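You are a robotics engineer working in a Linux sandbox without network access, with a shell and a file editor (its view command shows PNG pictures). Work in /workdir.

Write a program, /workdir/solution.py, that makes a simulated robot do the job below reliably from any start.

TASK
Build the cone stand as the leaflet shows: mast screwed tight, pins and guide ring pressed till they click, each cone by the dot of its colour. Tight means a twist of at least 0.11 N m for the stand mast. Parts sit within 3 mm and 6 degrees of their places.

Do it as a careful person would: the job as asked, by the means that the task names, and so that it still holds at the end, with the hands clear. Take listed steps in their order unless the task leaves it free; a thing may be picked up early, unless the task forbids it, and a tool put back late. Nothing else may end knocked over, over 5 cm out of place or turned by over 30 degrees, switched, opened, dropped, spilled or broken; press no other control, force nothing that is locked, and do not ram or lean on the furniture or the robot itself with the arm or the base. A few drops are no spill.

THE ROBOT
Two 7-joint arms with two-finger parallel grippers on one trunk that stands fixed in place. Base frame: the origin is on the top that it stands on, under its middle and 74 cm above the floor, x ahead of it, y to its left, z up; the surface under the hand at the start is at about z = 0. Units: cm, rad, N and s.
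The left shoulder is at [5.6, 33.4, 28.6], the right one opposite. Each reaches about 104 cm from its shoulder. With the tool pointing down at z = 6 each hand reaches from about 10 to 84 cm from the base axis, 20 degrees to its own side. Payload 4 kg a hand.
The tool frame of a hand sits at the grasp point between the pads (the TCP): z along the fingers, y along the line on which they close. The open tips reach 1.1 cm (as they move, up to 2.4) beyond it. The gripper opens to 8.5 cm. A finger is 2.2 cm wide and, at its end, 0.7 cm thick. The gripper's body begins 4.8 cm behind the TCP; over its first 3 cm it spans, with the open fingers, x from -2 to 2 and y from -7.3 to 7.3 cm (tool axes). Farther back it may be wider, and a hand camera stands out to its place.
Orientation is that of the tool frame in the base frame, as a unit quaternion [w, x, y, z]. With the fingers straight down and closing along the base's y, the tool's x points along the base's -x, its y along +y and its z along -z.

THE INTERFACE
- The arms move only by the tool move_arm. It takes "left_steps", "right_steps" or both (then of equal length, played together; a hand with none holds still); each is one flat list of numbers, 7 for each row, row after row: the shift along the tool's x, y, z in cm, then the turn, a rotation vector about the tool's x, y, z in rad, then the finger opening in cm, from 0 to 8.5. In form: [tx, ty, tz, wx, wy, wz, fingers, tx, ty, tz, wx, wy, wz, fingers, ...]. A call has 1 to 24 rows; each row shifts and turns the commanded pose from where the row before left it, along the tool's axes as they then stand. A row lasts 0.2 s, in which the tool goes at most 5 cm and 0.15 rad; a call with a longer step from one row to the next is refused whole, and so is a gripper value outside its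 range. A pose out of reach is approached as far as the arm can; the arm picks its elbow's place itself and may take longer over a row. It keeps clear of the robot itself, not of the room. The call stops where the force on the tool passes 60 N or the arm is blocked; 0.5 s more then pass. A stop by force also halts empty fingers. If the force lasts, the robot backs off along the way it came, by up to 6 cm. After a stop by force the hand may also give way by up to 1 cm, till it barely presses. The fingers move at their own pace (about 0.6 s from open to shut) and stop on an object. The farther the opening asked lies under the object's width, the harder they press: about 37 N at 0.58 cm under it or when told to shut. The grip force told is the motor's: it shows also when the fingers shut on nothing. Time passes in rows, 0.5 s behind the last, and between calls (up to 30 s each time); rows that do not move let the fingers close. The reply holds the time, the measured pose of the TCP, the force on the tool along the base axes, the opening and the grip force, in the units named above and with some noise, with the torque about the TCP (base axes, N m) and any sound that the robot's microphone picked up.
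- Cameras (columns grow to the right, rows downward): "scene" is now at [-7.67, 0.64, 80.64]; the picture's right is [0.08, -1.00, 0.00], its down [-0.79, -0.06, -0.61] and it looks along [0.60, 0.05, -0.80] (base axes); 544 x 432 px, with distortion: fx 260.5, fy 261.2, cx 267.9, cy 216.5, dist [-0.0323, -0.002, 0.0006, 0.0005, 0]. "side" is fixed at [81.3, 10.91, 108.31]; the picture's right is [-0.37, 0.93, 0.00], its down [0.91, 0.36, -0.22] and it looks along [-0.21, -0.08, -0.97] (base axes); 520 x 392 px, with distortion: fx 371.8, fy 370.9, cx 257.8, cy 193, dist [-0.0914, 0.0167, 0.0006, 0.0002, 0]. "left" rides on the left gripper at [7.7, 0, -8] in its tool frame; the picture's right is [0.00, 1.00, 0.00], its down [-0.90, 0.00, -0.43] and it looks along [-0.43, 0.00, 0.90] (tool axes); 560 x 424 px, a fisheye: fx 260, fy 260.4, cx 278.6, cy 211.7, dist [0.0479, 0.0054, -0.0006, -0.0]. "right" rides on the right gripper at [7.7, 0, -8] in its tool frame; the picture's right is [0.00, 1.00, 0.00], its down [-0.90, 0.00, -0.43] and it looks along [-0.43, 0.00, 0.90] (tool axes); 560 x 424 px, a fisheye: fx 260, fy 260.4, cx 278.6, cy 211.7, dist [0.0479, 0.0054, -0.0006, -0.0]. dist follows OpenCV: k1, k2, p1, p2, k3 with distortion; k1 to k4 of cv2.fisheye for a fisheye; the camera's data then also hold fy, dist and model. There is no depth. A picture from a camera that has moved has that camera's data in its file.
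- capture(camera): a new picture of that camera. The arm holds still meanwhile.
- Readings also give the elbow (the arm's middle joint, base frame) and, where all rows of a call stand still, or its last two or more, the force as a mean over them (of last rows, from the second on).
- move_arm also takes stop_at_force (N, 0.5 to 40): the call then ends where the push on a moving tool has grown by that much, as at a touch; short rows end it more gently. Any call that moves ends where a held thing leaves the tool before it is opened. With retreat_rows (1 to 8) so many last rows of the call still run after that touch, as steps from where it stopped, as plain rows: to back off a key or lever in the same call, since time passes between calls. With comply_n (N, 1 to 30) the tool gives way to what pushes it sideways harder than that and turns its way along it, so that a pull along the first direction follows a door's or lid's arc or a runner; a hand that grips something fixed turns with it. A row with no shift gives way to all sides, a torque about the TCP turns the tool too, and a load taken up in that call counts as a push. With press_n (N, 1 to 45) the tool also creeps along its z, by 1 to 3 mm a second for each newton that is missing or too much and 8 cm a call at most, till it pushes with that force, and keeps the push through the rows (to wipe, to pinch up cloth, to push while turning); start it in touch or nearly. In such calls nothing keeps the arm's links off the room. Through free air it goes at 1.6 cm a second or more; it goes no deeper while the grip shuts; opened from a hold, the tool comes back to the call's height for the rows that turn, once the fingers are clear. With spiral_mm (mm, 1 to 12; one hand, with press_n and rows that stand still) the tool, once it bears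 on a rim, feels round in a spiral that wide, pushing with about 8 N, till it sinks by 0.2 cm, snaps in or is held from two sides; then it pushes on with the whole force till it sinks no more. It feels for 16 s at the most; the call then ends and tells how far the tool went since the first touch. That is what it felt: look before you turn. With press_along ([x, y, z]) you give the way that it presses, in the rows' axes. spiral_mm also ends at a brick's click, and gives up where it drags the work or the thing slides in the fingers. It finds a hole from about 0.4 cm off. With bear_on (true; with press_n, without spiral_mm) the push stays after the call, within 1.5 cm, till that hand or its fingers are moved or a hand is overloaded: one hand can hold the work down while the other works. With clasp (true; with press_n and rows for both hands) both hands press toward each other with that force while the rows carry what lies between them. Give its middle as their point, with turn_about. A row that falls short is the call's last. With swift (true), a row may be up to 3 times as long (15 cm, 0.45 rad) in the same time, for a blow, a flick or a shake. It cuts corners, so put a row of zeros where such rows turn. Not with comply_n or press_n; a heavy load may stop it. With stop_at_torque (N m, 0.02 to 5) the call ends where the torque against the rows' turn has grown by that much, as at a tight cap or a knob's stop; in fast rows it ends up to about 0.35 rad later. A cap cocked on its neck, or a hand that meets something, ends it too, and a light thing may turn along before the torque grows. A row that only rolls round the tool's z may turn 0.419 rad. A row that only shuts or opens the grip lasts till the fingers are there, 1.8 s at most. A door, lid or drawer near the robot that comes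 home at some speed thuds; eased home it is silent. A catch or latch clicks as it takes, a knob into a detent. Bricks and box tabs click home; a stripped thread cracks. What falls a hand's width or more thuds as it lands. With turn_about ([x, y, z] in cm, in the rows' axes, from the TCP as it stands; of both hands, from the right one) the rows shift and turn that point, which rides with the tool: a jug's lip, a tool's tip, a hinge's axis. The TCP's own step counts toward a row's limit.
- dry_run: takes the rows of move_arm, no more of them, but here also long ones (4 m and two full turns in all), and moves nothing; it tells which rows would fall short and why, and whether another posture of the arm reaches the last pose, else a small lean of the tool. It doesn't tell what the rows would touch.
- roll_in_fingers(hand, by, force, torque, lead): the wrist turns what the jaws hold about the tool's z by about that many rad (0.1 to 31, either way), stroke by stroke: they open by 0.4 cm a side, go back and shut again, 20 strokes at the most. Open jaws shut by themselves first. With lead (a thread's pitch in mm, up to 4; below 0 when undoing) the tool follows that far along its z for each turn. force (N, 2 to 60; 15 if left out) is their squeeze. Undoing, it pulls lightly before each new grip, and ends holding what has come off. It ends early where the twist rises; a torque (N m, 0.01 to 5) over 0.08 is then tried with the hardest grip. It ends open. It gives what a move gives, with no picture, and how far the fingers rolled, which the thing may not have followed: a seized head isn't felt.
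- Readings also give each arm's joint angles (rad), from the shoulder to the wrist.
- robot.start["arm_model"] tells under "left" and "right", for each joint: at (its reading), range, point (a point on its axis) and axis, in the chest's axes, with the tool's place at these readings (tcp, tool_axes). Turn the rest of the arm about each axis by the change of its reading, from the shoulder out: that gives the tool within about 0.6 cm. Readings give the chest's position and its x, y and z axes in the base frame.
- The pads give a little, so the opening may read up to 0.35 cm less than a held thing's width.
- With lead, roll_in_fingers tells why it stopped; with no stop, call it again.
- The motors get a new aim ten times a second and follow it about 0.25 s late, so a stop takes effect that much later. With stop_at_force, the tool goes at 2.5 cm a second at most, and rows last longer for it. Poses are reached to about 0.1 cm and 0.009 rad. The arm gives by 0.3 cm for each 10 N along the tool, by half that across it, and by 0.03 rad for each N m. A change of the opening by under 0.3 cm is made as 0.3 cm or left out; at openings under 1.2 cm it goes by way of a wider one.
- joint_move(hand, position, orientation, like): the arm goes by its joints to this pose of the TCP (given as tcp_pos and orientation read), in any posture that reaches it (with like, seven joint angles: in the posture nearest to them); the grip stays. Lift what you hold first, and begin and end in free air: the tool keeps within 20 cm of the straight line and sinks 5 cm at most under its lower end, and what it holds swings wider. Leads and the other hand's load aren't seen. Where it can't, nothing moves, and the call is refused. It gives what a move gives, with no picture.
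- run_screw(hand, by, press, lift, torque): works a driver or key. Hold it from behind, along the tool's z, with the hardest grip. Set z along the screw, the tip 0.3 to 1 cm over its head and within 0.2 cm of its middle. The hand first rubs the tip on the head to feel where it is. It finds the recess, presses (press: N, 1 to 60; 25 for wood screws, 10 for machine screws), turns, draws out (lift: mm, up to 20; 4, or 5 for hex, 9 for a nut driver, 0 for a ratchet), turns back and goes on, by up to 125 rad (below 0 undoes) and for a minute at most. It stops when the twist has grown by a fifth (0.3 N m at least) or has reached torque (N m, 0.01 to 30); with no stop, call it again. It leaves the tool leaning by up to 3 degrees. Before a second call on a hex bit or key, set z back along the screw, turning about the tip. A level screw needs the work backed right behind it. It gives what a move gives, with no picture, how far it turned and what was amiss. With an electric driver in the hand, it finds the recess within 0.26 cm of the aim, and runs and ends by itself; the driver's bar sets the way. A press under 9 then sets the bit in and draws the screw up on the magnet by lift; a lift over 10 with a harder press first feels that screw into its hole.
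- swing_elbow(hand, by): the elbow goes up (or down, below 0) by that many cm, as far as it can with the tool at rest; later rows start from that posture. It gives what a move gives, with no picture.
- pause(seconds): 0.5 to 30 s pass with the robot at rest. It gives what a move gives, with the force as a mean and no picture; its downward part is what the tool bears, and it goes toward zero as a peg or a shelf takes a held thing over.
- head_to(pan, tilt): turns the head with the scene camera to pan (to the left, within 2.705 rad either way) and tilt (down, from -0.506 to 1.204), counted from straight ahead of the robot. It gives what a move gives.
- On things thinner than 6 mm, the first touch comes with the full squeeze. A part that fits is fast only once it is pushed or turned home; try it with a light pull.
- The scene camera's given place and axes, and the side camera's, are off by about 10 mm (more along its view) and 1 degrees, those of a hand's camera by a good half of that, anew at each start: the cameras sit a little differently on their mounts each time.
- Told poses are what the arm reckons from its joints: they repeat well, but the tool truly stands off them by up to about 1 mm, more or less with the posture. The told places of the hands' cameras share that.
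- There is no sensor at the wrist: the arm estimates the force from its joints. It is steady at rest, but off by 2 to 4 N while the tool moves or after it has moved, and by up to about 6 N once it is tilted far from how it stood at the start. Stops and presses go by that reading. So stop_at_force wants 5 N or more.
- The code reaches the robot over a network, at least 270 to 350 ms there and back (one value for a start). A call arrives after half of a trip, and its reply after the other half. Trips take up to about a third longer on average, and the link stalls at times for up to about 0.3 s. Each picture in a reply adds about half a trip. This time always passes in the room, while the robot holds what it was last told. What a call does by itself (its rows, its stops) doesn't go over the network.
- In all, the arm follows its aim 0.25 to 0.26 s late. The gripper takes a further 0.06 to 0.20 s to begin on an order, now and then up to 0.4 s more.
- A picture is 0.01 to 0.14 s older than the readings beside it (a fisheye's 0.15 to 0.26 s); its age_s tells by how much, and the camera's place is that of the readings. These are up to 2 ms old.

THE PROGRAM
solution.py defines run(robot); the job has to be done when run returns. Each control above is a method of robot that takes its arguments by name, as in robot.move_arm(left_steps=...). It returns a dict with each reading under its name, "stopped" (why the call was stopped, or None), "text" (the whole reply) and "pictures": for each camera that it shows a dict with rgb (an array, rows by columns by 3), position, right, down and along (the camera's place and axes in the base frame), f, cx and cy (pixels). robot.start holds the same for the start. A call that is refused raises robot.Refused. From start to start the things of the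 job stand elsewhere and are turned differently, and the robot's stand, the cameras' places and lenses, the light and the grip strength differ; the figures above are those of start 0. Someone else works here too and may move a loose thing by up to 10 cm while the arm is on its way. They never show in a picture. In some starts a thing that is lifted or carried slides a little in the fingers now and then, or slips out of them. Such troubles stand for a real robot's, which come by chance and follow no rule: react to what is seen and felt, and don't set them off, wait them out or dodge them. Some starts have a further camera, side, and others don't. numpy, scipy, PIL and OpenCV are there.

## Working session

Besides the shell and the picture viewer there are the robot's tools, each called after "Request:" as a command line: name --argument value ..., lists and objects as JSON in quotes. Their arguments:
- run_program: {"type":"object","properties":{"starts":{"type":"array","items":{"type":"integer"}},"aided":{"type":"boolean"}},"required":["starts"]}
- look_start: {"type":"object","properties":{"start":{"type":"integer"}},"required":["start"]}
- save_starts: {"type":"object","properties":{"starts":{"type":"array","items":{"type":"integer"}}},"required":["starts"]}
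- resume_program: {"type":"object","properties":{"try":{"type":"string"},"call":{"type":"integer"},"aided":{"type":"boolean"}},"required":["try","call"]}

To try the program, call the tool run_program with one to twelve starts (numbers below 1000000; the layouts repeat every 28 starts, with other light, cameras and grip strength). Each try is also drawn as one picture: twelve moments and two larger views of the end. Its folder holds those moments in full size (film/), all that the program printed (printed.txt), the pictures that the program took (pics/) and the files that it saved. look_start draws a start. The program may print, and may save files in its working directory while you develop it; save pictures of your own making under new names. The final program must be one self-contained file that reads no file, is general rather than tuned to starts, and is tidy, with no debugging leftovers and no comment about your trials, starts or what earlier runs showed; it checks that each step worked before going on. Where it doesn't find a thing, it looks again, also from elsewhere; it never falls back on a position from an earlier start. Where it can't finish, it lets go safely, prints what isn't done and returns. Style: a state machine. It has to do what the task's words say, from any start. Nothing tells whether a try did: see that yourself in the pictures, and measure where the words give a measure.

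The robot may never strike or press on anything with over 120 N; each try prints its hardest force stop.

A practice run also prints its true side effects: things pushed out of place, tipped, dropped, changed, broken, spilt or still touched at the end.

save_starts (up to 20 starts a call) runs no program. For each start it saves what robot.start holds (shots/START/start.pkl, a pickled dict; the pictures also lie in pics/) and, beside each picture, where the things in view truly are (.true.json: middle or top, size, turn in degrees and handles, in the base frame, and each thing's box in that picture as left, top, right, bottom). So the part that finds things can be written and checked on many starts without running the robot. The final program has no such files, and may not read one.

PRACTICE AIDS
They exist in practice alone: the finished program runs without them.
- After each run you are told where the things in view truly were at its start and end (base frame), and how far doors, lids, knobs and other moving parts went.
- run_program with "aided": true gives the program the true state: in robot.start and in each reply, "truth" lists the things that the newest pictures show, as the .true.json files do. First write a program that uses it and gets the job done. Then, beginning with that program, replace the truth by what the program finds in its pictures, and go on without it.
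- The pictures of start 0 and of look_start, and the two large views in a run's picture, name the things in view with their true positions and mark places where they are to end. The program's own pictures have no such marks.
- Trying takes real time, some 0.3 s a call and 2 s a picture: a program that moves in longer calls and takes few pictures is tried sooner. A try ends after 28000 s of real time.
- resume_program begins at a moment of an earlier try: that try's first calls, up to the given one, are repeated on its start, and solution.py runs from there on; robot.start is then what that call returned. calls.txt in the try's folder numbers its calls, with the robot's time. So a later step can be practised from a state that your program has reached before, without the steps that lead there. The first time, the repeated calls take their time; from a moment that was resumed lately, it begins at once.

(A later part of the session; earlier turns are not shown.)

```bash
cd /workdir; cat src/c_search.py src/f_bench.py
```

```text
# ---------------------------------------------------------------------------- searching

def evidence(views, look, points):
    """How well each set of points (last but one axis) fits the material, over views with their masks."""
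    total, count = 0.0, 0.3 * points.shape[-2]
    for view, mask in views:
        image = np.dstack([view.look(look) * mask, mask]).astype(np.float32)
        weight = np.minimum(0.16 / view.pixel_size(points), 1) ** 2
        sums = (view.read(image, view.project(points)) * weight[..., None]).sum(-2)
        total, count = total + sums[..., 0], count + sums[..., 1]
    return total / count


def attitudes(kind, astray):
    """The ways a part may rest, as groups of poses over the origin that share their height."""
    if kind is MAST:
        standing, lying = ([TRAY_FLOOR, 2.6], [kind.lying]) if astray else ([], [(CRADLE_AXIS, 0.0)])
    elif not astray:
        standing, lying = [PIN_IN_RACK if kind is PIN else TRAY_FLOOR], []
    elif kind is RING:
        standing, lying = [BASE_TOP], []
    else:
        standing, lying = [BASE_TOP], [(kind.lying[0] + level, kind.lying[1]) for level in (0.2, BASE_TOP)]
    spins = angles(72)[:18] if kind is RING else [0.0]
    return ([[Pose(height * Z, turn(spin * Z)) for spin in spins] for height in standing]
            + [[Pose(height * Z, turn(yaw * Z) @ turn((np.pi / 2 - rise) * Y))
                for yaw in angles(int(7 * kind.length))] for height, rise in lying])


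def seeds(views, look, height, limit):
    """Places at this height that have the material's colour in most views, the clearest first."""
    points = [np.zeros((0, 3))]
    for view, mask in views:
        rows, columns = np.nonzero((view.look(look) * mask)[::2, ::2] > 0.5)
        rays = view.rays(2.0 * np.c_[columns, rows])
        rays = rays[rays[:, 2] < -0.3]
        points.append(view.camera.p + rays * (height - view.camera.p[2]) / rays[:, 2:])
    points = np.unique(np.round(np.vstack(points) / 0.35), axis=0) * [0.35, 0.35, 0] + height * Z
    points = points[(points[:, 0] > 0) & (norm(points) < 100)]
    scores = evidence(views, look, points[:, None])
    order = np.argsort(-scores)[:limit]
    return points[order[scores[order] > 0.3]]


def guesses(views, kind, astray, known):
    """Rough poses of parts of this kind other than the known ones, the likeliest first."""
    solid, found = kind.solids[0], []
    bodies = [part.pose.apply(piece.skin) for part in known for piece in part.kind.solids]
    views = [(view, view.without(bodies)) for view in views]
    for group in attitudes(kind, astray):
        centres = seeds(views, solid.look, group[0].at(solid.middle)[2], 6000)
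        for part in known:
            centres = centres[(cdist(centres, part.balls[:, :3]) - part.balls[:, 3]).min(1) > 0.3]
        if len(group) > 1:
            centres = centres[::1 + len(centres) * len(group) // 12000]
        turns = np.array([pose.R for pose in group])

        def probe(look, points):
            offsets = (points - solid.middle * Z) @ turns.transpose(0, 2, 1)
            return evidence(views, look, centres[:, None, None] + offsets)

        scores = probe(solid.look, solid.inside) - 0.6 * probe(solid.look, solid.around)
        if len(group) > 1:
            scores = scores * (0.15 + probe("edge", kind.rims))
        for i in np.flatnonzero(scores.max(1, initial=0) > 0.08):
            R = turns[scores[i].argmax()]
            found.append((scores[i].max(), centres[i], Pose(centres[i] - solid.middle * R[:, 2], R)))
    kept = []
    for _, centre, pose in sorted(found, key=lambda entry: -entry[0]):
        if all(norm(centre - other) > solid.r.max() + 0.8 for other in kept):
            kept.append(centre)
            yield pose


def fit_resting(views, part, others, slack):
    """Refits a loose part that may be off by about slack; also gives the share of matching outline."""
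    kind, pose = part.kind, part.pose
    height = slack / 2 if len(views) > 1 else 0.03
    yaw = 0.1 if kind is RING else 1e-3 if part.upright else slack / kind.length
    veers = [0] if part.upright else vec(0, -1, 1, -2, 2) * yaw
    pivot = pose.at(kind.solids[0].middle)
    fits = [fit_part(views, kind, pose.turned(veer * Z, pivot), others, [slack, slack, height, 1e-3, 1e-3, yaw])
            for veer in veers]
    return max(fits, key=lambda fit: fit[1])


def fit_held(views, part, tool, others):
    """Refits a part in the fingers. Gives the part, the matching share, and whether it has slid."""
    kind, pivot = part.kind, tool.at(0.5)
    spread = vec(0.15, 0.015, 0.2, 0.004, 0.02, 0.03 if kind is RING else 1e-3)
    swivels = vec(-2, -1, 0, 1, 2) * (0.02 if kind is PIN else 0.4 / norm(part.pose.p - pivot))
    firm = spread * (1 if len(views) > 1 else vec(0.1, 0.5, 0.3, 0.3, 0.1, 1))
    best = first = fit_part(views, kind, part.pose, others, firm, tool.R)
    slides = [(along * part.pose.axis, 0) for along in (-1.2, -0.8, -0.4, 0.4)]
    slides += [(across * tool.R[:, 0], 0) for across in (-0.35, 0.35)]
    slides += [(0 * Z, angle) for angle in swivels]
    for gain in (0.1, 0.03, 0.03):
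        starts = [best[0].pose.turned(angle * tool.R[:, 1], pivot).shifted(shift) for shift, angle in slides]
        rival = max((fit_part(views, kind, start, others, spread, tool.R) for start in starts),
                    key=lambda fit: fit[1])
        if rival[1] < best[1] + gain:
            break
        best = rival
    return *best, best is not first


def presence(views, part, others):
    """In how many views a part's place can be seen, and how well its colour fills that place."""
    seen, fill = np.array([filling(view, part, others) for view in views]).T
    seen = ramp(seen, 0.2, 0.8) * [view.pixel_size(part.centre) < 0.24 for view in views]
    return seen.sum(), fill @ seen / max(seen.sum(), 1e-9)


def facing_views(views, part, others, count=5):
    """The views that show a part best."""
    worth = [filling(view, part, others)[0] / view.pixel_size(part.centre) for view in views]
    return [views[i] for i in np.argsort(worth)[::-1][:count] if worth[i] > 0.3 * max(worth)]


def confirmed(views, part, others):
    """How well the views bear a part out (zero if they don't), and the part at its refitted pose."""
    views = facing_views(views, part, others)
    if len(views) < 2 or presence(views, part, others)[1] < 0.2:
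        return 0.0, part
    for _ in range(4):
        before = part.centre
        part, share = fit_resting(views, part, others, 0.5)
        if share < 0.4 or norm(part.centre - before) < 0.15:
            break
    seen, fill = presence(views, part, others)
    lowest = (part.balls[:, 2] - part.balls[:, 3]).min()
    plausible = seen > 1.3 and fill > 0.45 and share > 0.55 and -1.0 < lowest < 3.0
    return plausible * share * np.sqrt(fill), part


def find_parts(views, known, allowed):
    """Adds the parts of the kit that are missing from known, as far as the views show them."""
    parts = list(known)
    for astray, kind in itertools.product((False, True), (*CONES.values(), RING, MAST, PIN, HOLDER)):
        missing, trials = KIT[kind] - sum(part.kind is kind for part in parts), []
        poses = (pose for pose in guesses(views, kind, astray, parts) if allowed(pose.p))
        for pose in itertools.islice(poses, missing and missing + 8):
            quality, part = confirmed(views, Part(kind, pose), parts)
            trials = distinct(trials + [(quality, part)], parts)[:missing]
            if len(trials) == missing and trials[-1][0] > 0.68:
                break
        parts += [part for _, part in trials]
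    return parts


def distinct(trials, known):
    """The confirmed trials that get in the way of no known part and of no better trial, the best first."""
    kept = []
    for quality, part in sorted(trials, key=lambda trial: -trial[0]):
        if quality and not any(overlap(part, other) for other in known + [trial[1] for trial in kept]):
            kept.append((quality, part))
    return kept


def overlap(part, other):
    return (cdist(part.balls[:, :3], other.balls[:, :3])
            < 0.6 * (part.balls[:, 3:] + other.balls[:, 3]) - 0.2).any()


def find_leaflet(view, base):
    """The pose of the leaflet's stand, from its outline against the bare table, and its score."""
    sheet = vec(*[(x, -9.65 + 14.85 * t, 26.5 * t) for x in (-19.5, -10, 0, 10, 19.5) for t in (0.04, 0.5, 0.96)],
                *[(x, y, 0) for x in (-19.5, 0, 19.5) for y in (0, 8.2)])
    beside = vec(*[(x, -9.65 + 14.85 * t, 26.5 * t) for x in (-23, 23) for t in (0, 0.5, 1)],
                 *[(x, y, 0) for x in (-23, 23) for y in (0, 9)],
                 *[(x, y, 0) for x in (-20, -10, 0, 10, 20) for y in (-11.5, 11.5)])
    table = view.look("table")

    def best(xs, ys, yaws):
        places = np.stack(np.meshgrid(xs, ys, 0), -1).reshape(-1, 1, 3)
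        places = places[norm(places[:, 0] - base.p) > 20]
        results = []
        for yaw in yaws:
            R = turn(yaw * Z)
            inner, outer = view.project(places + sheet @ R.T), view.project(places + beside @ R.T)
            scores = ((view.shows(inner) - view.read(table, inner)).mean(1) ** 3
                      * view.read(table, outer).mean(1))
            results.append((scores.max(), *places[scores.argmax(), 0, :2], yaw))
        return max(results)

    _, x, y, yaw = best(np.arange(4, 70, 1.5), np.arange(-55, 55, 1.5), angles(60))
    steps = np.linspace(-1, 1, 9)
    score, *place = best(x + 2 * steps, y + 2 * steps, yaw + 0.1 * steps)
    return level_pose(place), score


# ---------------------------------------------------------------------------- the bench

class Slot:
    """Where a part belongs on the base: the heights of its lower end as it enters and once it is home."""

    def __init__(self, step, kind, place, entry, seat):
        self.step, self.kind, self.place, self.entry, self.seat = step, kind, place * [1, 1, 0], entry, seat

    def pose(self, base, height=None):
        return base @ Pose(self.place + (self.seat if height is None else height) * Z)

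    def travel(self):
        """From the seat up to where the part hovers before it goes in."""
        return (self.entry + 2.2 - self.seat) * Z

    def holds(self, part, base):
        """Whether a part is on its way into this slot already."""
        place = self.pose(base).local(part.pose.p)
        return (part.kind is self.kind and part.pose.tilt < 0.15 and norm(place[:2]) < 0.35
                and -0.6 < place[2] < self.entry - self.seat - 0.2)


def leaflet_slots(colours):
    return ([Slot(0, MAST, 0 * Z, 3.4, 2.3)]
            + [Slot(1, PIN, hole, BASE_TOP, 0.6) for hole in HOLES]
            + [Slot(2, HOLDER, hole, 9.4, 2.1) for hole in HOLES]
            + [Slot(3, CONES[colour], hole, 9.4, 2.4) for hole, colour in zip(HOLES, colours)]
            + [Slot(4, RING, 0 * Z, 23.5, 22.2)])


class Bench:
    """What is known of the things on the table, and the hands' ways between them."""

    def __init__(self, hands):
        self.hands = hands
        self.base = self.leaflet = None
        self.parts = []
        self.unseen = 27.0                  # height of the tallest thing whose place isn't known

    def other(self, hand):
        return self.hands[self.hands[0] is hand]

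    def loose(self):
        return [part for part in self.parts if part.slot is None]

    def built(self):
        return [part for part in self.parts if part.slot]

    def others(self, part):
        return [other for other in self.parts if other is not part]

    def complete(self):
        return len(self.parts) + sum(bool(hand.load) for hand in self.hands) >= sum(KIT.values())

    def beside_leaflet(self, point):
        return np.any(abs(self.leaflet.local(point)[:2]) > [21, 9.65])

    def obstacles(self, hand, without=(), floor=-9.0, other_parked=False, base=True):
        other = self.other(hand)
        body = (other.balls(other.coordinates([other.parking]), gripper_balls(8.5))[0]
                if other_parked else other.body())
        balls = [ROBOT_BALLS, body] + [part.balls for part in self.parts if part not in without]
        blocks = [below(max(floor, self.unseen))]
        if self.leaflet:
            blocks.append(block(self.leaflet.apply(LEAFLET), 1.5))
        if self.base and base:
            plate = np.vstack([BASE_HALF * CORNERS + z * Z for z in (0, BASE_TOP)])
            blocks.append(block(self.base.apply(plate)))
        return Obstacles(balls, blocks)

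    def close_by(self, hand):
        """Whether a hand is down among the things, or next to one."""
        return hand.pose.p[2] < 12 or self.obstacles(hand).gaps(hand.body()) < 1.5

    def travel(self, hand, goal):
        hand.travel(goal, self.obstacles(hand, floor=2.0))

    def park(self, hand):
        if norm(hand.pose.p - hand.parking.p) > 2:
            self.travel(hand, hand.parking)
        if hand.wound_up and not hand.load:
            hand.unwind()

    def view_from(self, hand, poses, costs):
        """The hand's view from the cheapest of these poses that it can get to, or None."""
        for i in np.argsort(costs)[:min(2, np.isfinite(costs).sum())]:
            try:
                self.travel(hand, poses[i])
                return hand.look()
            except NoWay:
                continue
        return None

    def look_at(self, aim, distance, hand=None, twist=None, aside=0.0):
        """A hand camera's view of a point from above, or None if no hand can get there."""
        for hand in [hand] if hand else sorted(self.hands, key=lambda hand: norm(hand.shoulder - aim)):
            across = unit(np.cross(aim - hand.shoulder, Z))
            poses = hand.viewpoints(aim, distance, np.outer([0, 0.3, 0.6, -0.3, -0.6], across), aside)
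            q = hand.coordinates(poses)
            obstacles = self.obstacles(hand, floor=5.0, other_parked=True)
            costs = hand.stance(poses, 0 * Z, hand.tool_balls(), obstacles) + 2 * norm(q[:, 3:5])
            costs += 0.3 * abs(q[:, 5] - hand.here[5]) if twist is None else 3 * abs(hand.twist(q) - twist)
            if np.isfinite(costs.min()):
                if norm((self.other(hand).pose.p - aim)[:2]) < 42:
                    self.park(self.other(hand))
                return self.view_from(hand, poses, costs)
        return None

    def look_across(self, aim, first):
        """The other hand's view of a point, as nearly across the first view as can be, or None."""
        hand = self.other(first.hand)
        across = heading(bearing(aim - hand.shoulder) - np.pi / 2 + vec(0, -0.6, 0.6, -1.2, 1.2))
        poses = hand.viewpoints(aim, 27, np.vstack([0.6 * across, 0.9 * across]))
        obstacles = self.obstacles(hand, floor=2.0)
        sights = unit(np.array([pose.apply(CAMERA_MOUNT.p) for pose in poses]) - aim)
        lines = aim + sights[:, None] * np.arange(4.5, 24, 1.5)[:, None]
        gaps = obstacles.gaps(np.concatenate([lines, 0 * lines[..., :1]], -1))
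        costs = hand.stance(poses, 0 * Z, hand.tool_balls(), obstacles) + 8 * ramp(gaps, 1.2, 0)
        costs += 6 * np.maximum(sights @ unit(first.camera.p - aim), 0.3) ** 2
        view = self.view_from(hand, poses, costs)
        if view:
            view.mask_gripper(first.tool, first.opening)
        return view

    def move_base(self, base):
        for part in self.built():
            part.pose = base @ self.base.inverse() @ part.pose
        self.base = base

    def base_in(self, view, covers=(), by_mast=False):
        """The base's pose as a view shows it, or None. The mast stands in for marks that are hidden."""
        parts = self.parts + list(covers)
        base, agree = fit_base(view, self.base, parts)
        mast = next((part for part in self.built() if part.kind is MAST), None)
        if mast and (by_mast or agree < 2):
            others = [part for part in parts if part is not mast]
            start = base @ self.base.inverse() @ mast.pose
            fitted, share = fit_part([view], MAST, start, others, [0.2, 0.2, 0.01, 1e-3, 1e-3, 1e-3])
            seen, fill = presence([view], fitted, others)
            if share > 0.5 and seen > 0.2 and fill > 0.5:
                shift = (fitted.pose.p - start.p) * [1, 1, 0]
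                return base.shifted(shift) if by_mast or norm(shift) > 0.25 else base
        return base if agree >= 2 else None

    def track_base(self, view, covers=(), by_mast=False):
        """Refits the base in a view; returns whether it was seen there."""
        base = self.base_in(view, covers, by_mast)
        if base:
            self.move_base(base)
        return bool(base)

    def spot_base(self, view):
        """Searches a view for the base; returns whether it was found."""
        base = refind_base(view, self.base)
        moved = [Part(part.kind, base @ self.base.inverse() @ part.pose) for part in self.built()]
        base, agree = fit_base(view, base, moved)
        if agree >= 3:
            self.move_base(base)
        return agree >= 3

    def update(self, views):
        """Drops the loose parts that are no longer in their places, and searches for what is missing."""
        for part in self.loose():
            others = self.others(part)
            seen, fill = presence(views, part, others)
            quality, again = confirmed(views, part, others) if seen > 1.5 else (0, part)
            if quality:
                part.pose = again.pose
            elif seen > 1.5 and fill < 0.6:
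                self.parts = others
        self.parts = find_parts(views, self.parts, self.beside_leaflet)


# ---------------------------------------------------------------------------- plans

MAST_MIDDLE = 10.2


class Plan:
    """How a part is taken, and for the lying mast also how it is passed to the other hand."""

    def __init__(self, cost, part, hand, grasp, pick, passing=None):
        self.cost, self.part, self.hand, self.grasp, self.pick = cost, part, hand, grasp, pick
        self.passing = passing              # the tool poses of the giver and of the taker


def cheapest(costs, options):
    return (costs.min(), options[costs.argmin()]) if len(options) else (np.inf, None)


def approach_rise(part, grasp):
    """From the grasp up to where the fingertips are above the part."""
    top = (part.balls[:, 2] + part.balls[:, 3]).max()
    return max(top + 3.4 - (part.pose @ grasp).p[2], 3.5) * Z if part.upright else 6.0 * Z


def finger_sweep(kind):
    return np.vstack([gripper_balls(kind.grip_width), gripper_balls(kind.opening)])


def in_line(bench, pose):
    """The parts that share a pose's upright axis: those that a part is set onto, or the part itself."""
    return [part for part in bench.parts if part.upright and norm((part.pose.p - pose.p)[:2]) < 0.5]


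def placing(bench, hand, slot, grasp):
    """The cost and tool pose of seating a part that is held like this, with the best turn about its axis."""
    kind, seat = slot.kind, slot.pose(bench.base)
    poses = [pose @ grasp for pose in spun(seat, seat_spins(kind))]
    obstacles = bench.obstacles(hand, in_line(bench, seat), other_parked=True)
    costs = hand.stance(poses, slot.travel(), finger_sweep(kind), obstacles)
    if kind is MAST:
        costs += abs(hand.twist(hand.coordinates(poses)) - 1.8)
    return cheapest(costs, poses)


def pickings(bench, hand, part, height, lean):
    """Cost, grasp and tool pose of each way in which a hand can take a part at this lean."""
    obstacles = bench.obstacles(hand, [part] + in_line(bench, part.pose), other_parked=True)
    for grasp, poses in grasps(part, height, lean):
        costs = hand.stance(poses, approach_rise(part, grasp), finger_sweep(part.kind), obstacles)
        if np.isfinite(costs.min()):
            yield costs.min(), grasp, poses[costs.argmin()]


def direct_plan(bench, slot, parts):
    """The easiest way to bring one of these parts to the slot in a single grasp."""
    best = None
    for lean in [0.0] if slot.kind is MAST else sorted(np.arange(-1.25, 1.3, 0.125), key=abs):
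        if best and best.cost < 4 * abs(lean):
            break
        for hand, part in itertools.product(bench.hands, parts):
            for cost, grasp, pick in pickings(bench, hand, part, part.kind.grip_height, lean):
                cost += 4 * abs(lean)
                if not best or cost < best.cost:
                    cost += placing(bench, hand, slot, grasp)[0]
                if cost < (best.cost if best else np.inf):
                    best = Plan(cost, part, hand, grasp, pick)
    return best


def passing_poses(bench, giver, grasp):
    """The cost and both tools' poses for passing the mast on, its head leaning toward the taker."""
    taker, best = bench.other(giver), (np.inf, None)
    second, fingers = grasp_pose(MAST, MAST.grip_height, 0.0), gripper_balls(MAST.opening)
    for x, y, z, veer in itertools.product((52, 44, 58), (6, -4, 14), (19, 25), (0, -0.5, 0.5)):
        slant = turn((veer + taker.side * np.pi / 2) * Z) @ turn(np.pi / 4 * Y)
        frame = Pose(vec(x, y * giver.side, z) - grasp.p[2] * slant[:, 2], slant)
        gives = [pose @ grasp for pose in spun(frame, [0, np.pi])]
        give = min(gives, key=lambda pose: pose.axis[2])
        obstacles = bench.obstacles(giver, floor=6.0, other_parked=True)
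        cost = giver.stance([give], -7 * give.axis, fingers, obstacles)[0]
        if cost < best[0]:
            obstacles = bench.obstacles(taker, floor=6.0, other_parked=True)
            obstacles.groups.append(giver.balls(giver.coordinates([give]), fingers)[0])
            takes = [pose @ second for pose in spun(frame, angles(12))]
            costs = taker.stance(takes, 5 * frame.axis, fingers, obstacles)
            extra, take = cheapest(costs + 0.3 * abs(taker.twist(taker.coordinates(takes)) - 1), takes)
            if cost + extra < best[0]:
                best = (cost + extra, (give, take))
        if best[0] < 1.2:
            break
    return best


def passing_plan(bench, slot, part):
    """One hand takes the lying mast by its middle, the other takes it over by its head."""
    second = grasp_pose(MAST, MAST.grip_height, 0.0)
    options = [(cost + 3 * abs(lean - np.pi / 2), giver, grasp, pick)
               for giver in bench.hands if np.isfinite(placing(bench, bench.other(giver), slot, second)[0])
               for lean in np.pi / 2 + vec(0, -0.2, 0.2, -0.4, 0.4, 0.6)
               for cost, grasp, pick in pickings(bench, giver, part, MAST_MIDDLE, lean)]
    for cost, giver, grasp, pick in sorted(options, key=lambda option: option[0]):
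        extra, passing = passing_poses(bench, giver, grasp)
        if passing:
            return Plan(cost + extra, part, giver, grasp, pick, passing)
    return None


def steadying_pose(bench, hand):
    """A pose with the shut fingertips just over the base near an edge, clear of the screwing hand."""
    poses = []
    for angle, veer, roll in itertools.product(angles(4), (0, -0.6, 0.6), (-np.pi / 2, np.pi / 2, 0)):
        R = bench.base.R @ turn((angle + veer) * Z) @ turn(0.55 * Y) @ turn(roll * Z) @ DOWN
        tip = bench.base.apply(7.3 * heading(angle) + BASE_TOP * Z)
        poses.append(Pose(tip + 0.6 * Z - tip_reach(0) * R[:, 2], R))
    obstacles = bench.obstacles(hand, base=False)
    obstacles.groups.append(vec(*[(*(bench.base.p + z * Z), 10.0) for z in (27, 32, 37)]))
    cost, pose = cheapest(hand.stance(poses, 4 * Z, gripper_balls(0), obstacles), poses)
    return pose if np.isfinite(cost) else None
```

```bash
cd /workdir; cat src/d_planning.py dev_tail.py; cat tu.py
```

```text
# ---------------------------------------------------------------------------- room to move

UPPER_ARM, FOREARM, WRIST = 42.1, 31.4, 30.95
SHOULDERS = {"left": vec(5.6, 33.4, 28.6), "right": vec(5.6, -33.4, 28.6)}
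ROBOT_BALLS = vec(*[(5.6, side * 33.2, z, 6.5) for side in (-1, 1) for z in range(2, 30, 4)],
                  *[(0, 0, z, 5.0) for z in range(2, 60, 4)])
TRAVEL_GAP = 2.4


class Obstacles:
    """Groups of balls (x, y, z, radius) and convex blocks (their planes) to keep clear of."""

    def __init__(self, groups, blocks):
        self.groups, self.blocks = groups, blocks

    def gaps(self, balls):
        """For each set of balls, the narrowest gap between it and any obstacle, up to 5."""
        centres, radii = balls.reshape(-1, 4)[:, :3], balls[..., 3].ravel()
        nearest = radii + 5
        middles = np.array([group[:, :3].mean(0) for group in self.groups])
        for group, middle, away in zip(self.groups, middles, cdist(middles, centres)):
            near = away - (norm(group[:, :3] - middle) + group[:, 3]).max() < nearest
            distances = (cdist(group[:, :3], centres[near]) - group[:, 3:]).min(0)
            nearest[near] = np.minimum(nearest[near], distances)
        for planes in self.blocks:
            nearest = np.minimum(nearest, (planes[:, :3] @ centres.T + planes[:, 3:]).max(0))
        return (nearest - radii).reshape(balls.shape[:-1]).min(-1)


def block(corners, padding=0.0):
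    """Planes along the faces of a convex body, and more of them that round off its edges."""
    faces = np.unique(ConvexHull(corners).equations[:, :3].round(4), axis=0)
    normals = np.vstack([faces, Z])
    sums = np.array([a + b + c for a, b, c in itertools.combinations_with_replacement(normals, 3)])
    normals = unit(sums[norm(sums) > 0.3])
    return np.c_[normals, -(corners @ normals.T).max(0) - padding]


def below(height):
    return vec((0, 0, 1, -height))


def rotations(q):
    """Tool rotations of coordinates (x, y, z, lean about x, lean about y, yaw)."""
    return turn(q[:, 3:] * [1, 1, 0]) @ turn(q[:, 5:] * Z) @ DOWN


def poses_of(q):
    return [Pose(p, R) for p, R in zip(q[:, :3], rotations(q))]


def between(start, end, step, turn_step):
    """Evenly spaced coordinates after start, up to end."""
    change = end - start
    count = int(max(norm(change[:3]) / step, (norm(change[3:5]) + abs(change[5])) / turn_step)) + 1
    return start + np.linspace(0, 1, count + 1)[1:, None] * change


class Arm:
    """Where an arm can go. Yaw is unwrapped so that the wrist never passes its stop."""

    def __init__(self, name):
        self.shoulder = SHOULDERS[name]
        self.side = np.sign(self.shoulder[1])

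    def facing(self, p, axis):
        """The yaw at which the wrist is untwisted, with the camera away from the shoulder."""
        return bearing(p - WRIST * axis - self.shoulder) + np.pi

    def coordinates(self, poses, twist=0.0):
        p, R = np.array([pose.p for pose in poses]), np.array([pose.R for pose in poses])
        lean = swing(-Z, R[:, :, 2])
        yaw = bearing((turn(-lean) @ R @ DOWN)[:, :, 0])
        near = self.facing(p, R[:, :, 2]) + twist
        return np.c_[p, lean[:, :2], near + wrap(yaw - near)]

    def twist(self, q):
        return q[:, 5] - self.facing(q[:, :3], rotations(q)[:, :, 2])

    def elbow(self, wrist, swivel):
        span = np.clip(norm(wrist - self.shoulder), 15, UPPER_ARM + FOREARM - 0.5)[:, None]
        along = unit(wrist - self.shoulder)
        out = self.side * unit(np.cross(Z, along))
        up = self.side * np.cross(along, out)
        foot = (span ** 2 + UPPER_ARM ** 2 - FOREARM ** 2) / (2 * span)
        return (self.shoulder + foot * along
                + np.sqrt(UPPER_ARM ** 2 - foot ** 2) * (np.cos(swivel) * up + np.sin(swivel) * out))

    def strain(self, q):
        """0 in a comfortable posture, 1 at the limit of reach or of a joint, or with the upper arm plumb."""
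        axis = rotations(q)[:, :, 2]
        wrist = q[:, :3] - WRIST * axis
        span = norm(wrist - self.shoulder)
        bend = np.arccos(np.sum(unit(wrist - self.elbow(wrist, 0.4)) * axis, -1).clip(-1, 1))
        twist = abs(q[:, 5] - self.facing(q[:, :3], axis))
        azimuth = bearing(wrist - self.shoulder)
        forward = np.sum((self.elbow(wrist, 0.0) - self.shoulder) * heading(azimuth), -1) / UPPER_ARM
        return np.max([(span - 65) / 7.0, (36 - span) / 9, (bend - 1.7) / 0.3, (twist - 1.8) / 0.8,
                       (abs(azimuth) - 1.5) / 0.7, (0.3 - forward) / 0.24, 0 * span], 0)

    def balls(self, q, tool_balls, elbow=None):
        """Balls that fill the hand and the arm's links in each of these postures."""
        R = rotations(q)
        wrist = q[:, :3] - WRIST * R[:, :, 2]
        centres, radii = [q[:, None, :3] + tool_balls[:, :3] @ R.transpose(0, 2, 1)], [tool_balls[:, 3]]
        share = np.linspace(0, 0.75, 4)[:, None]
        for joint in [self.elbow(wrist, s) for s in (0.0, 0.8)] if elbow is None else [elbow[None]]:
            for end in (wrist, self.shoulder):
                centres.append(joint[:, None] + 0.8 * share * (end - joint)[:, None])
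                radii.append(np.full(4, 5.0))
        centres = np.concatenate(centres, 1)
        return np.concatenate([centres, np.concatenate(radii)[:, None] + 0 * centres[..., :1]], -1)

    def stance(self, poses, sweep, tool_balls, obstacles):
        """Costs of working at each pose and along sweep from it; infinite where that can't be done."""
        q = self.coordinates(poses)
        shares = np.linspace(0, 1, int(norm(sweep) / 2.5) + 2)
        samples = q[:, None] + shares[:, None] * np.r_[sweep, 0, 0, 0]
        strain = self.strain(samples.reshape(-1, 6)).reshape(len(q), -1).max(1)
        costs = np.full(len(q), np.inf)
        headroom = np.where(tool_balls[:, 3] < 1, 0.0, np.clip(-0.3 * tool_balls[:, 2], 1.2, 7))
        for i in np.flatnonzero(strain < 1):
            balls = self.balls(samples[i], tool_balls)
            tool = balls[:, :len(tool_balls)]
            fingers = balls[0, :, 3] < 1
            gaps = vec(obstacles.gaps(balls[:, fingers]).min(), obstacles.gaps(balls[:, ~fingers]).min())
            if gaps.min() > 0.25 and np.all(tool[..., 2] - tool[..., 3] >= headroom):
                crowding = 6 * ramp(gaps, vec(1.2, 2.0), 0.25) ** 2 + ramp(gaps, 5, 2) / 3
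                costs[i] = 3 * strain[i] ** 2 + crowding @ [0.6, 1]
        return costs


class Router:
    """Finds clear ways between two postures by growing a tree from each of them."""

    SCALE = vec(1, 1, 1, 16, 16, 6)

    def __init__(self, arm, start, goal, tool_balls, obstacles):
        self.arm, self.tool_balls, self.obstacles = arm, tool_balls, obstacles
        self.ends = np.array([start, goal])
        gaps = obstacles.gaps(arm.balls(self.ends, tool_balls))
        self.end_gaps, self.end_strains = np.minimum(gaps, 0.7 * gaps) - 0.1, arm.strain(self.ends)
        self.random = np.random.default_rng(0)

    def clear(self, q):
        """Near an end, as little room will do as there is at that end."""
        level = self.SCALE * [1, 1, 0.1, 1, 1, 1]
        away = cdist(q * level, self.ends * level)
        free = self.arm.strain(q) <= np.maximum((self.end_strains + 0.15 - 0.004 * away).max(1), 1)
        need = np.minimum((self.end_gaps + 0.1 * away).min(1), TRAVEL_GAP)
        if free.any():
            free[free] = self.obstacles.gaps(self.arm.balls(q[free], self.tool_balls)) >= need[free]
        return free

    def joined(self, a, b):
        return self.clear(between(a, b, 1.2, 0.1)).all()

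    def length(self, path):
        return norm(np.diff(path, axis=0) * self.SCALE).sum() + 3 * len(path)

    def grow(self, tree, target):
        """Extends the nearest branch toward the target; returns it and whether it got there."""
        branch = tree[norm((np.array([branch[-1] for branch in tree]) - target) * self.SCALE).argmin()]
        q = between(branch[-1], target, 1.2, 0.1)
        count = np.r_[self.clear(q), False].argmin()
        if count == len(q) or count > 2:
            branch = branch + [q[-1] if count == len(q) else q[count - 2]]
            tree.append(branch)
        return branch, count == len(q)

    def connect(self):
        trees = [[[end]] for end in self.ends]
        for i in range(600):
            near, far = trees[i % 2], trees[1 - i % 2]
            origin = near[self.random.integers(len(near))][-1]
            turning = self.random.random() ** 2
            scatter = self.random.normal(size=6) * [12, 12, 6, 0.3 * turning, 0.3 * turning, 1.2 * turning]
            lift = vec(0, 0, self.random.uniform(0, 14), 0, 0, 0)
            branch, _ = self.grow(near, origin + lift + scatter * (i % 6 > 1))
            other, met = self.grow(far, branch[-1])
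            if met:
                return (branch + other[-2::-1])[::1 - 2 * (i % 2)]
        return None

    def shortened(self, path):
        for _ in range(25 * (len(path) - 2)):
            i, j = np.sort(self.random.integers(len(path) - 1, size=2))
            s, t = np.clip(self.random.uniform([-0.6, 0], [1, 1.6]), 0, 1)
            a, b = path[i] + s * (path[i + 1] - path[i]), path[j] + t * (path[j + 1] - path[j])
            trial = path[:i + 1] + [a] * bool(s > 0) + [b] * bool(t < 1) + path[j + 1:]
            if i < j and self.length(trial) < self.length(path) - 0.3 and self.joined(a, b):
                path = trial
        return path

    def routes(self):
        """Lists of postures from start to goal, short ones first."""
        if self.joined(*self.ends):
            yield list(self.ends)
        for _ in range(2):
            paths = itertools.takewhile(bool, (self.connect() for _ in range(3)))
            yield from sorted(map(self.shortened, paths), key=self.length)


# ---------------------------------------------------------------------------- grasps

def grasp_pose(kind, height, lean):
    """The tool in a part's frame, with the pads' middle at this height and leaning about their axis."""
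    R = turn(lean * Y) @ DOWN
    return Pose(height * Z - (tip_reach(kind.grip_width) - PAD_LENGTH / 2) * R[:, 2], R)


def spun(pose, spins):
    return [pose @ Pose(R=turn(spin * Z)) for spin in spins]


def seat_spins(kind):
    """The turns about its axis that leave an upright part looking the same."""
    return angles(4 if kind is RING else 24)


def grasps(part, height, lean):
    """Ways to take a part at this lean: the tool in the part's frame, and the tool's poses for it."""
    kind = part.kind
    grasp = grasp_pose(kind, height, lean)
    if part.upright:
        yield grasp, [pose @ grasp for pose in spun(part.pose, seat_spins(kind))]
        return
    level = Pose(part.pose.p, turn(bearing(part.pose.axis) * Z) @ turn(part.pose.tilt * Y))
    support = max(part.pose.at(height)[2] - kind.lying[0] - height * np.sin(kind.lying[1]), 0)
    for frame in spun(level, [0, -0.25, 0.25, np.pi, np.pi - 0.25, np.pi + 0.25]):
        tool = frame @ grasp
        if tool.axis[2] > -0.45:
            continue
        corners = vec(*[(x, side * (opening / 2 + 0.7), tip_reach(opening)) for x in (-1.1, 1.1)
                        for side in (-1, 1) for opening in (kind.grip_width, kind.opening)])
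        rise = max(min(support, TRAY_FLOOR) + 0.18 - tool.apply(corners)[:, 2].min(), 0)
        upward = Z - tool.R[2, 1] * tool.R[:, 1]
        tool = tool.shifted(rise * upward / upward[2])
        pad = frame.local(tool.apply(vec(*[(x, 0, tip_reach(kind.grip_width)) for x in (-1.1, 1.1)])))
        if (np.sign(lean) * pad[:, 0]).min() < -0.15:
            yield frame.inverse() @ tool, [tool]


# ======== development only
import pickle, time, traceback, sys, builtins
OUT = []
def say(*a): OUT.append(' '.join(map(str, a)))
def print(*a, **k): say('!!', *a); builtins.print(f'{REC[0].t:.0f}s [{len(REC[0].log)-1}]', *a)
REC = []
def dump_pose(p): return None if p is None else (p.p.copy(), p.R.copy())
NAMES = {'stand mast': 'mast', 'spool pin': 'pin', 'cone holder': 'holder', 'guide ring': 'guide ring', **{f'{c} rayon cone': f'{c} cone' for c in COLOURS}}
class Recorder:
    def __init__(s, robot):
        s.r = robot; s.start = robot.start; s.Refused = robot.Refused; s.job = None; s.state = ''; s.t = 0; s.truth = []
        s.log = [('start', {}, s.slim(robot.start), None)]
    def slim(s, r):
        r = dict(r)
        if 'pictures' in r: r['pictures'] = {c: {k: v for k, v in p.items() if k != 'rgb'} for c, p in r['pictures'].items()}
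        return r
    def belief(s):
        j = s.job; b = j.bench
        return dict(state=s.state, base=dump_pose(b.base), leaflet=dump_pose(b.leaflet), hand=j.hand and j.hand.name,
                    slot=j.slot and (j.slot.kind.name, j.slot.place), parts=[(p.kind.name, dump_pose(p.pose), bool(p.slot)) for p in b.parts],
                    hands={h.name: dict(mount=dump_pose(h.mount), offset=h.camera_offset, opening=h.opening, tool=dump_pose(h.pose), load=h.load and (h.load.kind.name, dump_pose(h.load.pose))) for h in j.hands})
    def true_error(s, part):
        c = [t for t in s.truth if NAMES.get(t['name']) == part.kind.name]
        if not c: return ''
        t = min(c, key=lambda t: norm(part.centre - t['centre']))
        return f' ERR {P3(part.centre - t["centre"])} tilt {np.degrees(part.pose.tilt):.0f}/{t.get("tilt", 0)}'
    def __getattr__(s, name):
        def f(**kw):
            bel = s.belief()
            try:
                r = getattr(s.r, name)(**kw)
            except s.Refused as e:
                s.log.append((name, kw, 'REFUSED ' + str(e), bel)); say('REFUSED', name, e); raise
            s.log.append((name, kw, s.slim(r), bel)); s.t = r.get('time_s', s.t)
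            if name == 'capture' and 'truth' in r: s.truth = r['truth'] if isinstance(r['truth'], list) else r['truth'].get('things', [])
            opts = {k: v for k, v in kw.items() if 'steps' not in k and 'along' not in k}
            j = s.job; info = ''
            if name == 'move_arm' and s.state in DETAIL and j.hand.load and j.hand.name + '_steps' in kw:
                old, j.link.readings = j.link.readings, r
                c = j.bench.base.inverse() @ j.hand.carried.pose
                info = f'at {P3(c.p - j.slot.place)} ax {np.round(c.axis[:2], 3).tolist()} F {j.hand.reading("contact_force")} op {j.hand.opening}'
                j.link.readings = old
            if name == 'roll_in_fingers': info = f'rolled {r.get("fingers rolled")}'; opts = ''
            if info or r.get('stopped') or r.get('heard') or name == 'joint_move':
                st = str(r.get('stopped') or '')
                say(f'      [{len(s.log)-1}]', name.replace('move_arm', ''), opts or '', 'touch' if 'as much as was asked' in st else st[:150], r.get('heard') or '', info)
            if r.get('heard') and s.state not in ('click',): builtins.print(f'{s.t:.0f}s heard', r['heard'], 'in', s.state)
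            if name == 'dry_run' and 'fall short' in r['text']: say('      dry', r['text'][:200])
            return r
        return f
DETAIL = ('align', 'insert', 'settle', 'click', 'start_thread')
def P3(v): return np.round(v, 2).tolist()
def deg(R): return np.round(np.degrees(Rotation.from_matrix(R).as_rotvec()), 1).tolist()
def instrument(rec):
    def wrap_state(name):
        f = getattr(Job, name)
        def g(self):
            t = time.process_time(); rec.state = name
            try: return f(self)
            finally:
                h = self.hand; b = self.bench; info = ''
                if name == 'choose' and self.plan: p = self.plan; info = f'{p.part.kind.name} at {P3(p.part.centre)} {p.hand.name} cost {p.cost:.1f} lean {np.degrees(np.pi-p.grasp.tilt):.0f} -> {P3(self.slot.pose(b.base).p)}'
                if name in ('overlook', 'calibrate', 'relocate') and b.base: info = f'base {P3(b.base.p)} {np.degrees(b.base.yaw):.1f} leaflet {P3(b.leaflet.p)} {np.degrees(b.leaflet.yaw):.0f}'
                if name == 'survey': info = f'{len(b.parts)}: ' + ' | '.join(f'{p.kind.name[:4]} {np.round(p.centre,1).tolist()}' + ('' if p.upright else 'L') for p in b.loose())
                if name == 'approach': info = f'{P3(self.plan.part.centre)}'
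                if name in ('grasp', 'hand_over', 'examine') and h.load: info = f'op {h.opening} in hand {P3(h.load.pose.p)} axis {np.round(h.load.pose.axis,3).tolist()} base {P3(b.base.p)} {np.degrees(b.base.yaw):.1f}'
                if name in ('tighten', 'verify'): info = f'base {P3(b.base.p)} {np.degrees(b.base.yaw):.1f}'
                say(f'{rec.t:6.0f}s [{len(rec.log)-1}] cpu {time.process_time()-t:4.1f} {name} {info}')
        g.__name__ = name
        setattr(Job, name, g)
    for n in 'overlook calibrate survey choose approach grasp hand_over carry examine steady align insert settle click start_thread tighten release verify recover give_up finish put_back inspect relocate'.split():
        if hasattr(Job, n): wrap_state(n)
    fp = fit_part
    def fit_logged(views, kind, pose, *a, **k):
        part, share = fp(views, kind, pose, *a, **k)
        caller = traceback.extract_stack()[-2].name
        if rec.state != 'survey' and caller not in ('fit_held', '<genexpr>', 'fit_resting'): say(f'      fit {caller} {kind.name} x{len(views)} share {share:.2f} moved {P3(part.pose.p-pose.p)} {deg(part.pose.R@pose.R.T)}' + rec.true_error(part))
        return part, share
    globals()['fit_part'] = fit_logged
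    def logged(name):
        f = globals()[name]
        def g(views, part, *a):
            r = f(views, part, *a)
            if rec.state != 'survey': say(f'      {name} {part.kind.name} x{len(views)} share {r[1]:.2f} {"SLID" if r[2:] and r[2] else ""} moved {P3(r[0].pose.p-part.pose.p)} {deg(r[0].pose.R@part.pose.R.T)}' + rec.true_error(r[0]) + ' was' + rec.true_error(part).split('tilt')[0])
            return r
        globals()[name] = g
    logged('fit_held'); logged('fit_resting')
def run(robot):
    rec = Recorder(robot); REC.append(rec); instrument(rec); t = time.time()
    try: rec.job = Job(rec); rec.job.run()
    except Exception: builtins.print(traceback.format_exc()); say(traceback.format_exc())
    finally:
        if type(robot).__name__ != "Mock":
            pickle.dump(rec.log, open('log.pkl', 'wb')); open('dev.txt', 'w').write('\n'.join(OUT) + '\n')
import pickle,glob,json,sys,time
from sol import *
class H:  # stand-in for a hand
    def __init__(s): s.mount=CAMERA_MOUNT
def qR(q): return Rotation.from_quat([q[1],q[2],q[3],q[0]]).as_matrix()
OFF={'left':vec(0.019,-0.013,0.022),'right':vec(-0.074,-0.1,-0.096)}
def mk(pic,hand,opening,off):
    t=told_camera(pic).shifted(-off)@CAMERA_MOUNT.inverse()
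    return View(pic,hand,t,opening)
def old(f,h,hand,op=None):
    pic,r=pickle.load(open(f,'rb')); return mk(pic,hand,r.get(h+'_opening',8.5) if op is None else op,OFF[h])
def start(s):
    d=pickle.load(open(f'shots/{s}/start.pkl','rb')); V={}
    for c,p in d['pictures'].items():
        if c in('left','right'): V[c]=View(p,H(),Pose(d[c+'_tcp_pos'],qR(d[c+'_orientation'])),8.5)
        else: V[c]=View(p)
    th={}
    for f in glob.glob(f'shots/{s}/pics/*.true.json'):
        for t in json.load(open(f))['things']: th[(t['name'],tuple(t['centre']))]=t
    return d,V,list(th.values())
def draw(v,parts,others=(),sc=2,mask=True,box=None):
    im=np.clip(v.rgb*(1 if not mask else (0.75+0.25*v.usable[...,None]))+(0 if not mask else (1-v.usable[...,None])*np.array([0,40,0])),0,255).astype(np.uint8)
    im=cv2.resize(im,None,fx=sc,fy=sc,interpolation=cv2.INTER_CUBIC)
    allp=[]
    for p in parts:
        for pts,n,o,w,sw in part_edges(v,p,[q for q in list(parts)+list(others) if q is not p],2):
            u=v.project(pts); allp.append(u)
            for a,oo,ww in zip(u,o,w):
                cv2.circle(im,tuple(((a+0.5)*sc*8-4).astype(int)),6,(0,255,0) if ww>0.2 and abs(oo)<1.1 else (255,0,0),-1,shift=3)
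    if box and allp and len(np.vstack(allp)):
        c=(np.vstack(allp).min(0)+np.vstack(allp).max(0))/2*sc
        im=cv2.getRectSubPix(im,(box,box),tuple(map(float,c)))
    return im
def save(ims,cols,f='v.png'):
    Hh=max(i.shape[0] for i in ims);W=max(i.shape[1] for i in ims)
    ims=[cv2.copyMakeBorder(i,0,Hh-i.shape[0],0,W-i.shape[1],0) for i in ims]
    while len(ims)%cols: ims.append(np.zeros_like(ims[0]))
    cv2.imwrite(f,np.vstack([np.hstack(ims[i:i+cols]) for i in range(0,len(ims),cols)])[:,:,::-1])
def hands0():
    out={}
    for h in ('left','right'):
        hd=H(); vs=[old(f'runs/004_start0/cal_{h}_{i}.pkl',h,hd) for i in range(9)]
        b,sc=find_base(vs[0]); b,n=fit_base(vs[0],b,[])
        m,b,e=fit_mount(vs,[base_marks(v,b,[],0.6) for v in vs],b); hd.mount=m; out[h]=hd
    return out
def truth_parts(th):
    out=[]
    for t in th:
        n=t['name']; c=vec(*t['centre'])
        if 'rayon' in n: out.append(Part(CONES[n.split()[0]],Pose(c-5*Z)))
        elif 'holder' in n: out.append(Part(HOLDER,Pose(c-2.1*Z)))
        elif 'pin' in n: out.append(Part(PIN,Pose(c-4.4*Z)))
        elif 'ring' in n: out.append(Part(RING,Pose(c-1.35*Z,turn(np.radians(t['yaw'])*Z))))
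        elif 'mast' in n:
            a=heading(np.radians(t['yaw'])-np.pi/2); a=a if abs(t['yaw'])>20 else -a; out.append(Part(MAST,Pose(c-10.6*a,turn(swing(Z,a)))))
    return out
def mounts0():
    out={}
    for h,m in pickle.load(open('mounts0.pkl','rb')).items():
        out[h]=H(); out[h].mount=m
    return out
def profile_view(v,part,rmax=3.0,res=0.01,pad=0.8):
    """picture resampled on the plane through the axis that faces the camera"""
    e=part.pose.local(v.camera.p); side=heading(bearing(e)+np.pi/2)
    hs=np.arange(part.kind.length+pad,-pad,-res); rs=np.arange(-rmax,rmax,res)
    pts=hs[:,None,None]*Z+rs[None,:,None]*side
    im=np.clip(255*(v.read(v.rgb,v.project(part.pose.apply(pts)),cv2.INTER_CUBIC).clip(0,255)/255)**0.6,0,255).astype(np.uint8).copy()
    for s in part.kind.solids:
        for sg in(-1,1):
            cv2.polylines(im,[np.c_[(sg*s.r+rmax)/res,(hs[0]-s.h)/res].astype(np.int32)],False,(255,0,0),1)
    return im
import os
def pics_of(run):
    out=[]
    for f in sorted(glob.glob(f'runs/{run}/pics/*.png'),key=lambda f:int(os.path.basename(f).split('_')[0])):
        n,c=os.path.basename(f)[:-4].split('_')
        p=json.load(open(f[:-4]+'.json')); p['rgb']=cv2.imread(f)[:,:,::-1].copy(); out.append((int(n),c,p))
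    return out
def raw_views(run,s,count=None):
    d,V,th=start(s); hands={}; off={}
    for h in('left','right'):
        hands[h]=H(); hands[h].name=h
        off[h]=told_camera(d['pictures'][h]).p-(Pose(d[h+'_tcp_pos'],qR(d[h+'_orientation']))@CAMERA_MOUNT).p
    vs=[]
    for n,c,p in pics_of(run):
        if n and c in hands:
            v=mk(p,hands[c],8.5,off[c]); v.n=n; vs.append(v)
            if len(vs)==count: break
    return vs,hands,th
def load(run):
    """log entries, with the pictures put back"""
    log=pickle.load(open(f'runs/{run}/log.pkl','rb')); pics=[x for x in pics_of(run) if x[0]>0]
    i=0
    for e in log[1:]:
        if e[0]=='capture' and not isinstance(e[2],str):
            c=e[1]['camera']
            while pics[i][1]!=c: i+=1
            e[2]['pictures'][c]['rgb']=pics[i][2]['rgb']; e[2]['n']=pics[i][0]; i+=1
    return log
def log_views(log):
    hands={}
    for h in('left','right'): hands[h]=H(); hands[h].name=h
    vs=[]
    for k,(name,kw,r,b) in enumerate(log):
        if name=='capture' and kw['camera'] in hands:
            h=kw['camera']; v=mk(r['pictures'][h],hands[h],b['hands'][h]['opening'],b['hands'][h]['offset']); v.k=k; v.n=r['n']; v.bel=b; v.reply=r; vs.append(v)
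    return vs,hands
def true_things(s): return start(s%28)[2]
def calibrated(run,s=None):
    s=int(run.split('start')[1]) if s is None else s
    log=load(run); vs,hands=log_views(log); th=true_things(s)
    T=[t for t in th if 'base' in t['name']][0]; base=level_pose([*T['centre'][:2],np.radians(T['yaw'])])
    for h,hd in hands.items():
        cv=[v for v in vs if v.hand is hd and v.bel['state']=='calibrate']; sg=[]
        for v in cv:
            b,sc=find_base(v,base.p,4); b=level_pose([*b.p[:2],base.yaw+wrap(b.yaw-base.yaw,np.pi/2)])
            sg.append(base_marks(v,fit_base(v,b,[])[0],[],0.4))
        hd.mount,b,e=fit_mount(cv,sg,base)
    for v in vs: v.remount(v.hand.mount)
    return log,vs,b,th
_tp=truth_parts
def cached(r):
    f=f'cache/{r}.pkl'
    if not os.path.exists(f):
        os.makedirs('cache',exist_ok=True)
        log,vs,base,th=calibrated('014_start'+r)
        pickle.dump(([(v.reply['pictures'][v.hand.name],v.hand.name,(v.hand.mount.p,v.hand.mount.R),(v.tool.p,v.tool.R),v.opening,v.bel['state']) for v in vs],(base.p,base.R),vs[-1].bel['leaflet'],th),open(f,'wb'))
    raw,base,leaf,th=pickle.load(open(f,'rb')); vs=[]
    for pic,h,m,t,op,st in raw:
        hd=H(); hd.name=h; hd.mount=Pose(*m); v=View(pic,hd,Pose(*t),op); v.state=st; vs.append(v)
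    base=Pose(*base); aim=lambda v: v.tool.apply(CAMERA_MOUNT.p+34*vec(-0.3,0,0.954))
    cal=[v for v in vs if v.state=='calibrate']; sv=sorted([v for v in vs if v.state=='survey'],key=lambda v:norm(aim(v)-base.p))
    return cal,sv,base,Pose(*leaf),truth_parts(th)
KINDS={k.name:k for k in KIT}
def replay(run):
    log=load(run); vs,hands=log_views(log)
    for v in vs:
        v.hand.mount=Pose(*log[-1][3]['hands'][v.hand.name]['mount']); v.remount(v.hand.mount); v.state=v.bel['state']
        v.base=v.bel['base'] and Pose(*v.bel['base']); v.parts=[Part(KINDS[n],Pose(*p)) for n,p,s in v.bel['parts']]
        l=v.bel['hands'][v.hand.name]['load']; v.load=l and Part(KINDS[l[0]],v.tool@Pose(*l[1]))
    return log,vs
```

```bash
cd /workdir; ls runs/017_start60 runs/017_start62; cat runs/017_start60/printed.txt | tail; tail -3 runs/017_start60/calls.txt; ls runs/017_start60/pics | wc -l; cat t16.py; free -m; nproc; cat /sys/fs/cgroup/memory.max /sys/fs/cgroup/memory.events /sys/fs/cgroup/memory.peak 2>/dev/null; df -h /workdir; du -sh runs
```

```text
runs/017_start60:
calls.txt
film
film.png
pics
printed.txt
solution.py

runs/017_start62:
pics
printed.txt
solution.py
87 124.8 s dry_run
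88 127.0 s move_arm
89 127.3 s capture
60
from tu import *
import sys, sol
for r in sys.argv[1:]:
    cal,sv,base,leaf,TP=cached(r)
    allowed=lambda p: np.any(abs(leaf.local(p)[:2])>[21,9.65])
    log=[]; cf=confirmed
    def spy(v,p,o):
        q,part=cf(v,p,o); log.append((q,part)); return q,part
    sol.confirmed=spy
    t=time.time(); parts=find_parts(cal+sv,[],allowed); errs=[]
    for p in TP:
        c=[q for q in parts if q.kind is p.kind]
        d=min([q.centre-p.centre for q in c],key=norm,default=None)
        errs.append('MISS' if d is None or norm(d)>2 else f'{norm(d[:2]):.1f}/{d[2]:.1f}')
    true=lambda q:any(p.kind is q.kind and norm(p.centre-q.centre)<1 for p in TP)
    print(r,len(parts),f'{time.time()-t:.0f}s',' '.join(p.kind.name[:2]+':'+e for p,e in zip(TP,errs) if e=='MISS' or max(abs(float(x)) for x in e.split('/'))>0.15),
      '| worst true %.2f'%min(q for q,p in log if p in parts and true(p)),'false',[(p.kind.name[:2],round(float(q),2),p.centre.round().tolist()) for q,p in log if q and not true(p)],flush=True)
               total        used        free      shared  buff/cache   available
Mem:            3984         287        3791          13          58        3696
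Swap:              0           0           0
2
Filesystem      Size  Used Avail Use% Mounted on
/dev/vda        252G  2.7G   79G   4% /
993M	runs
```

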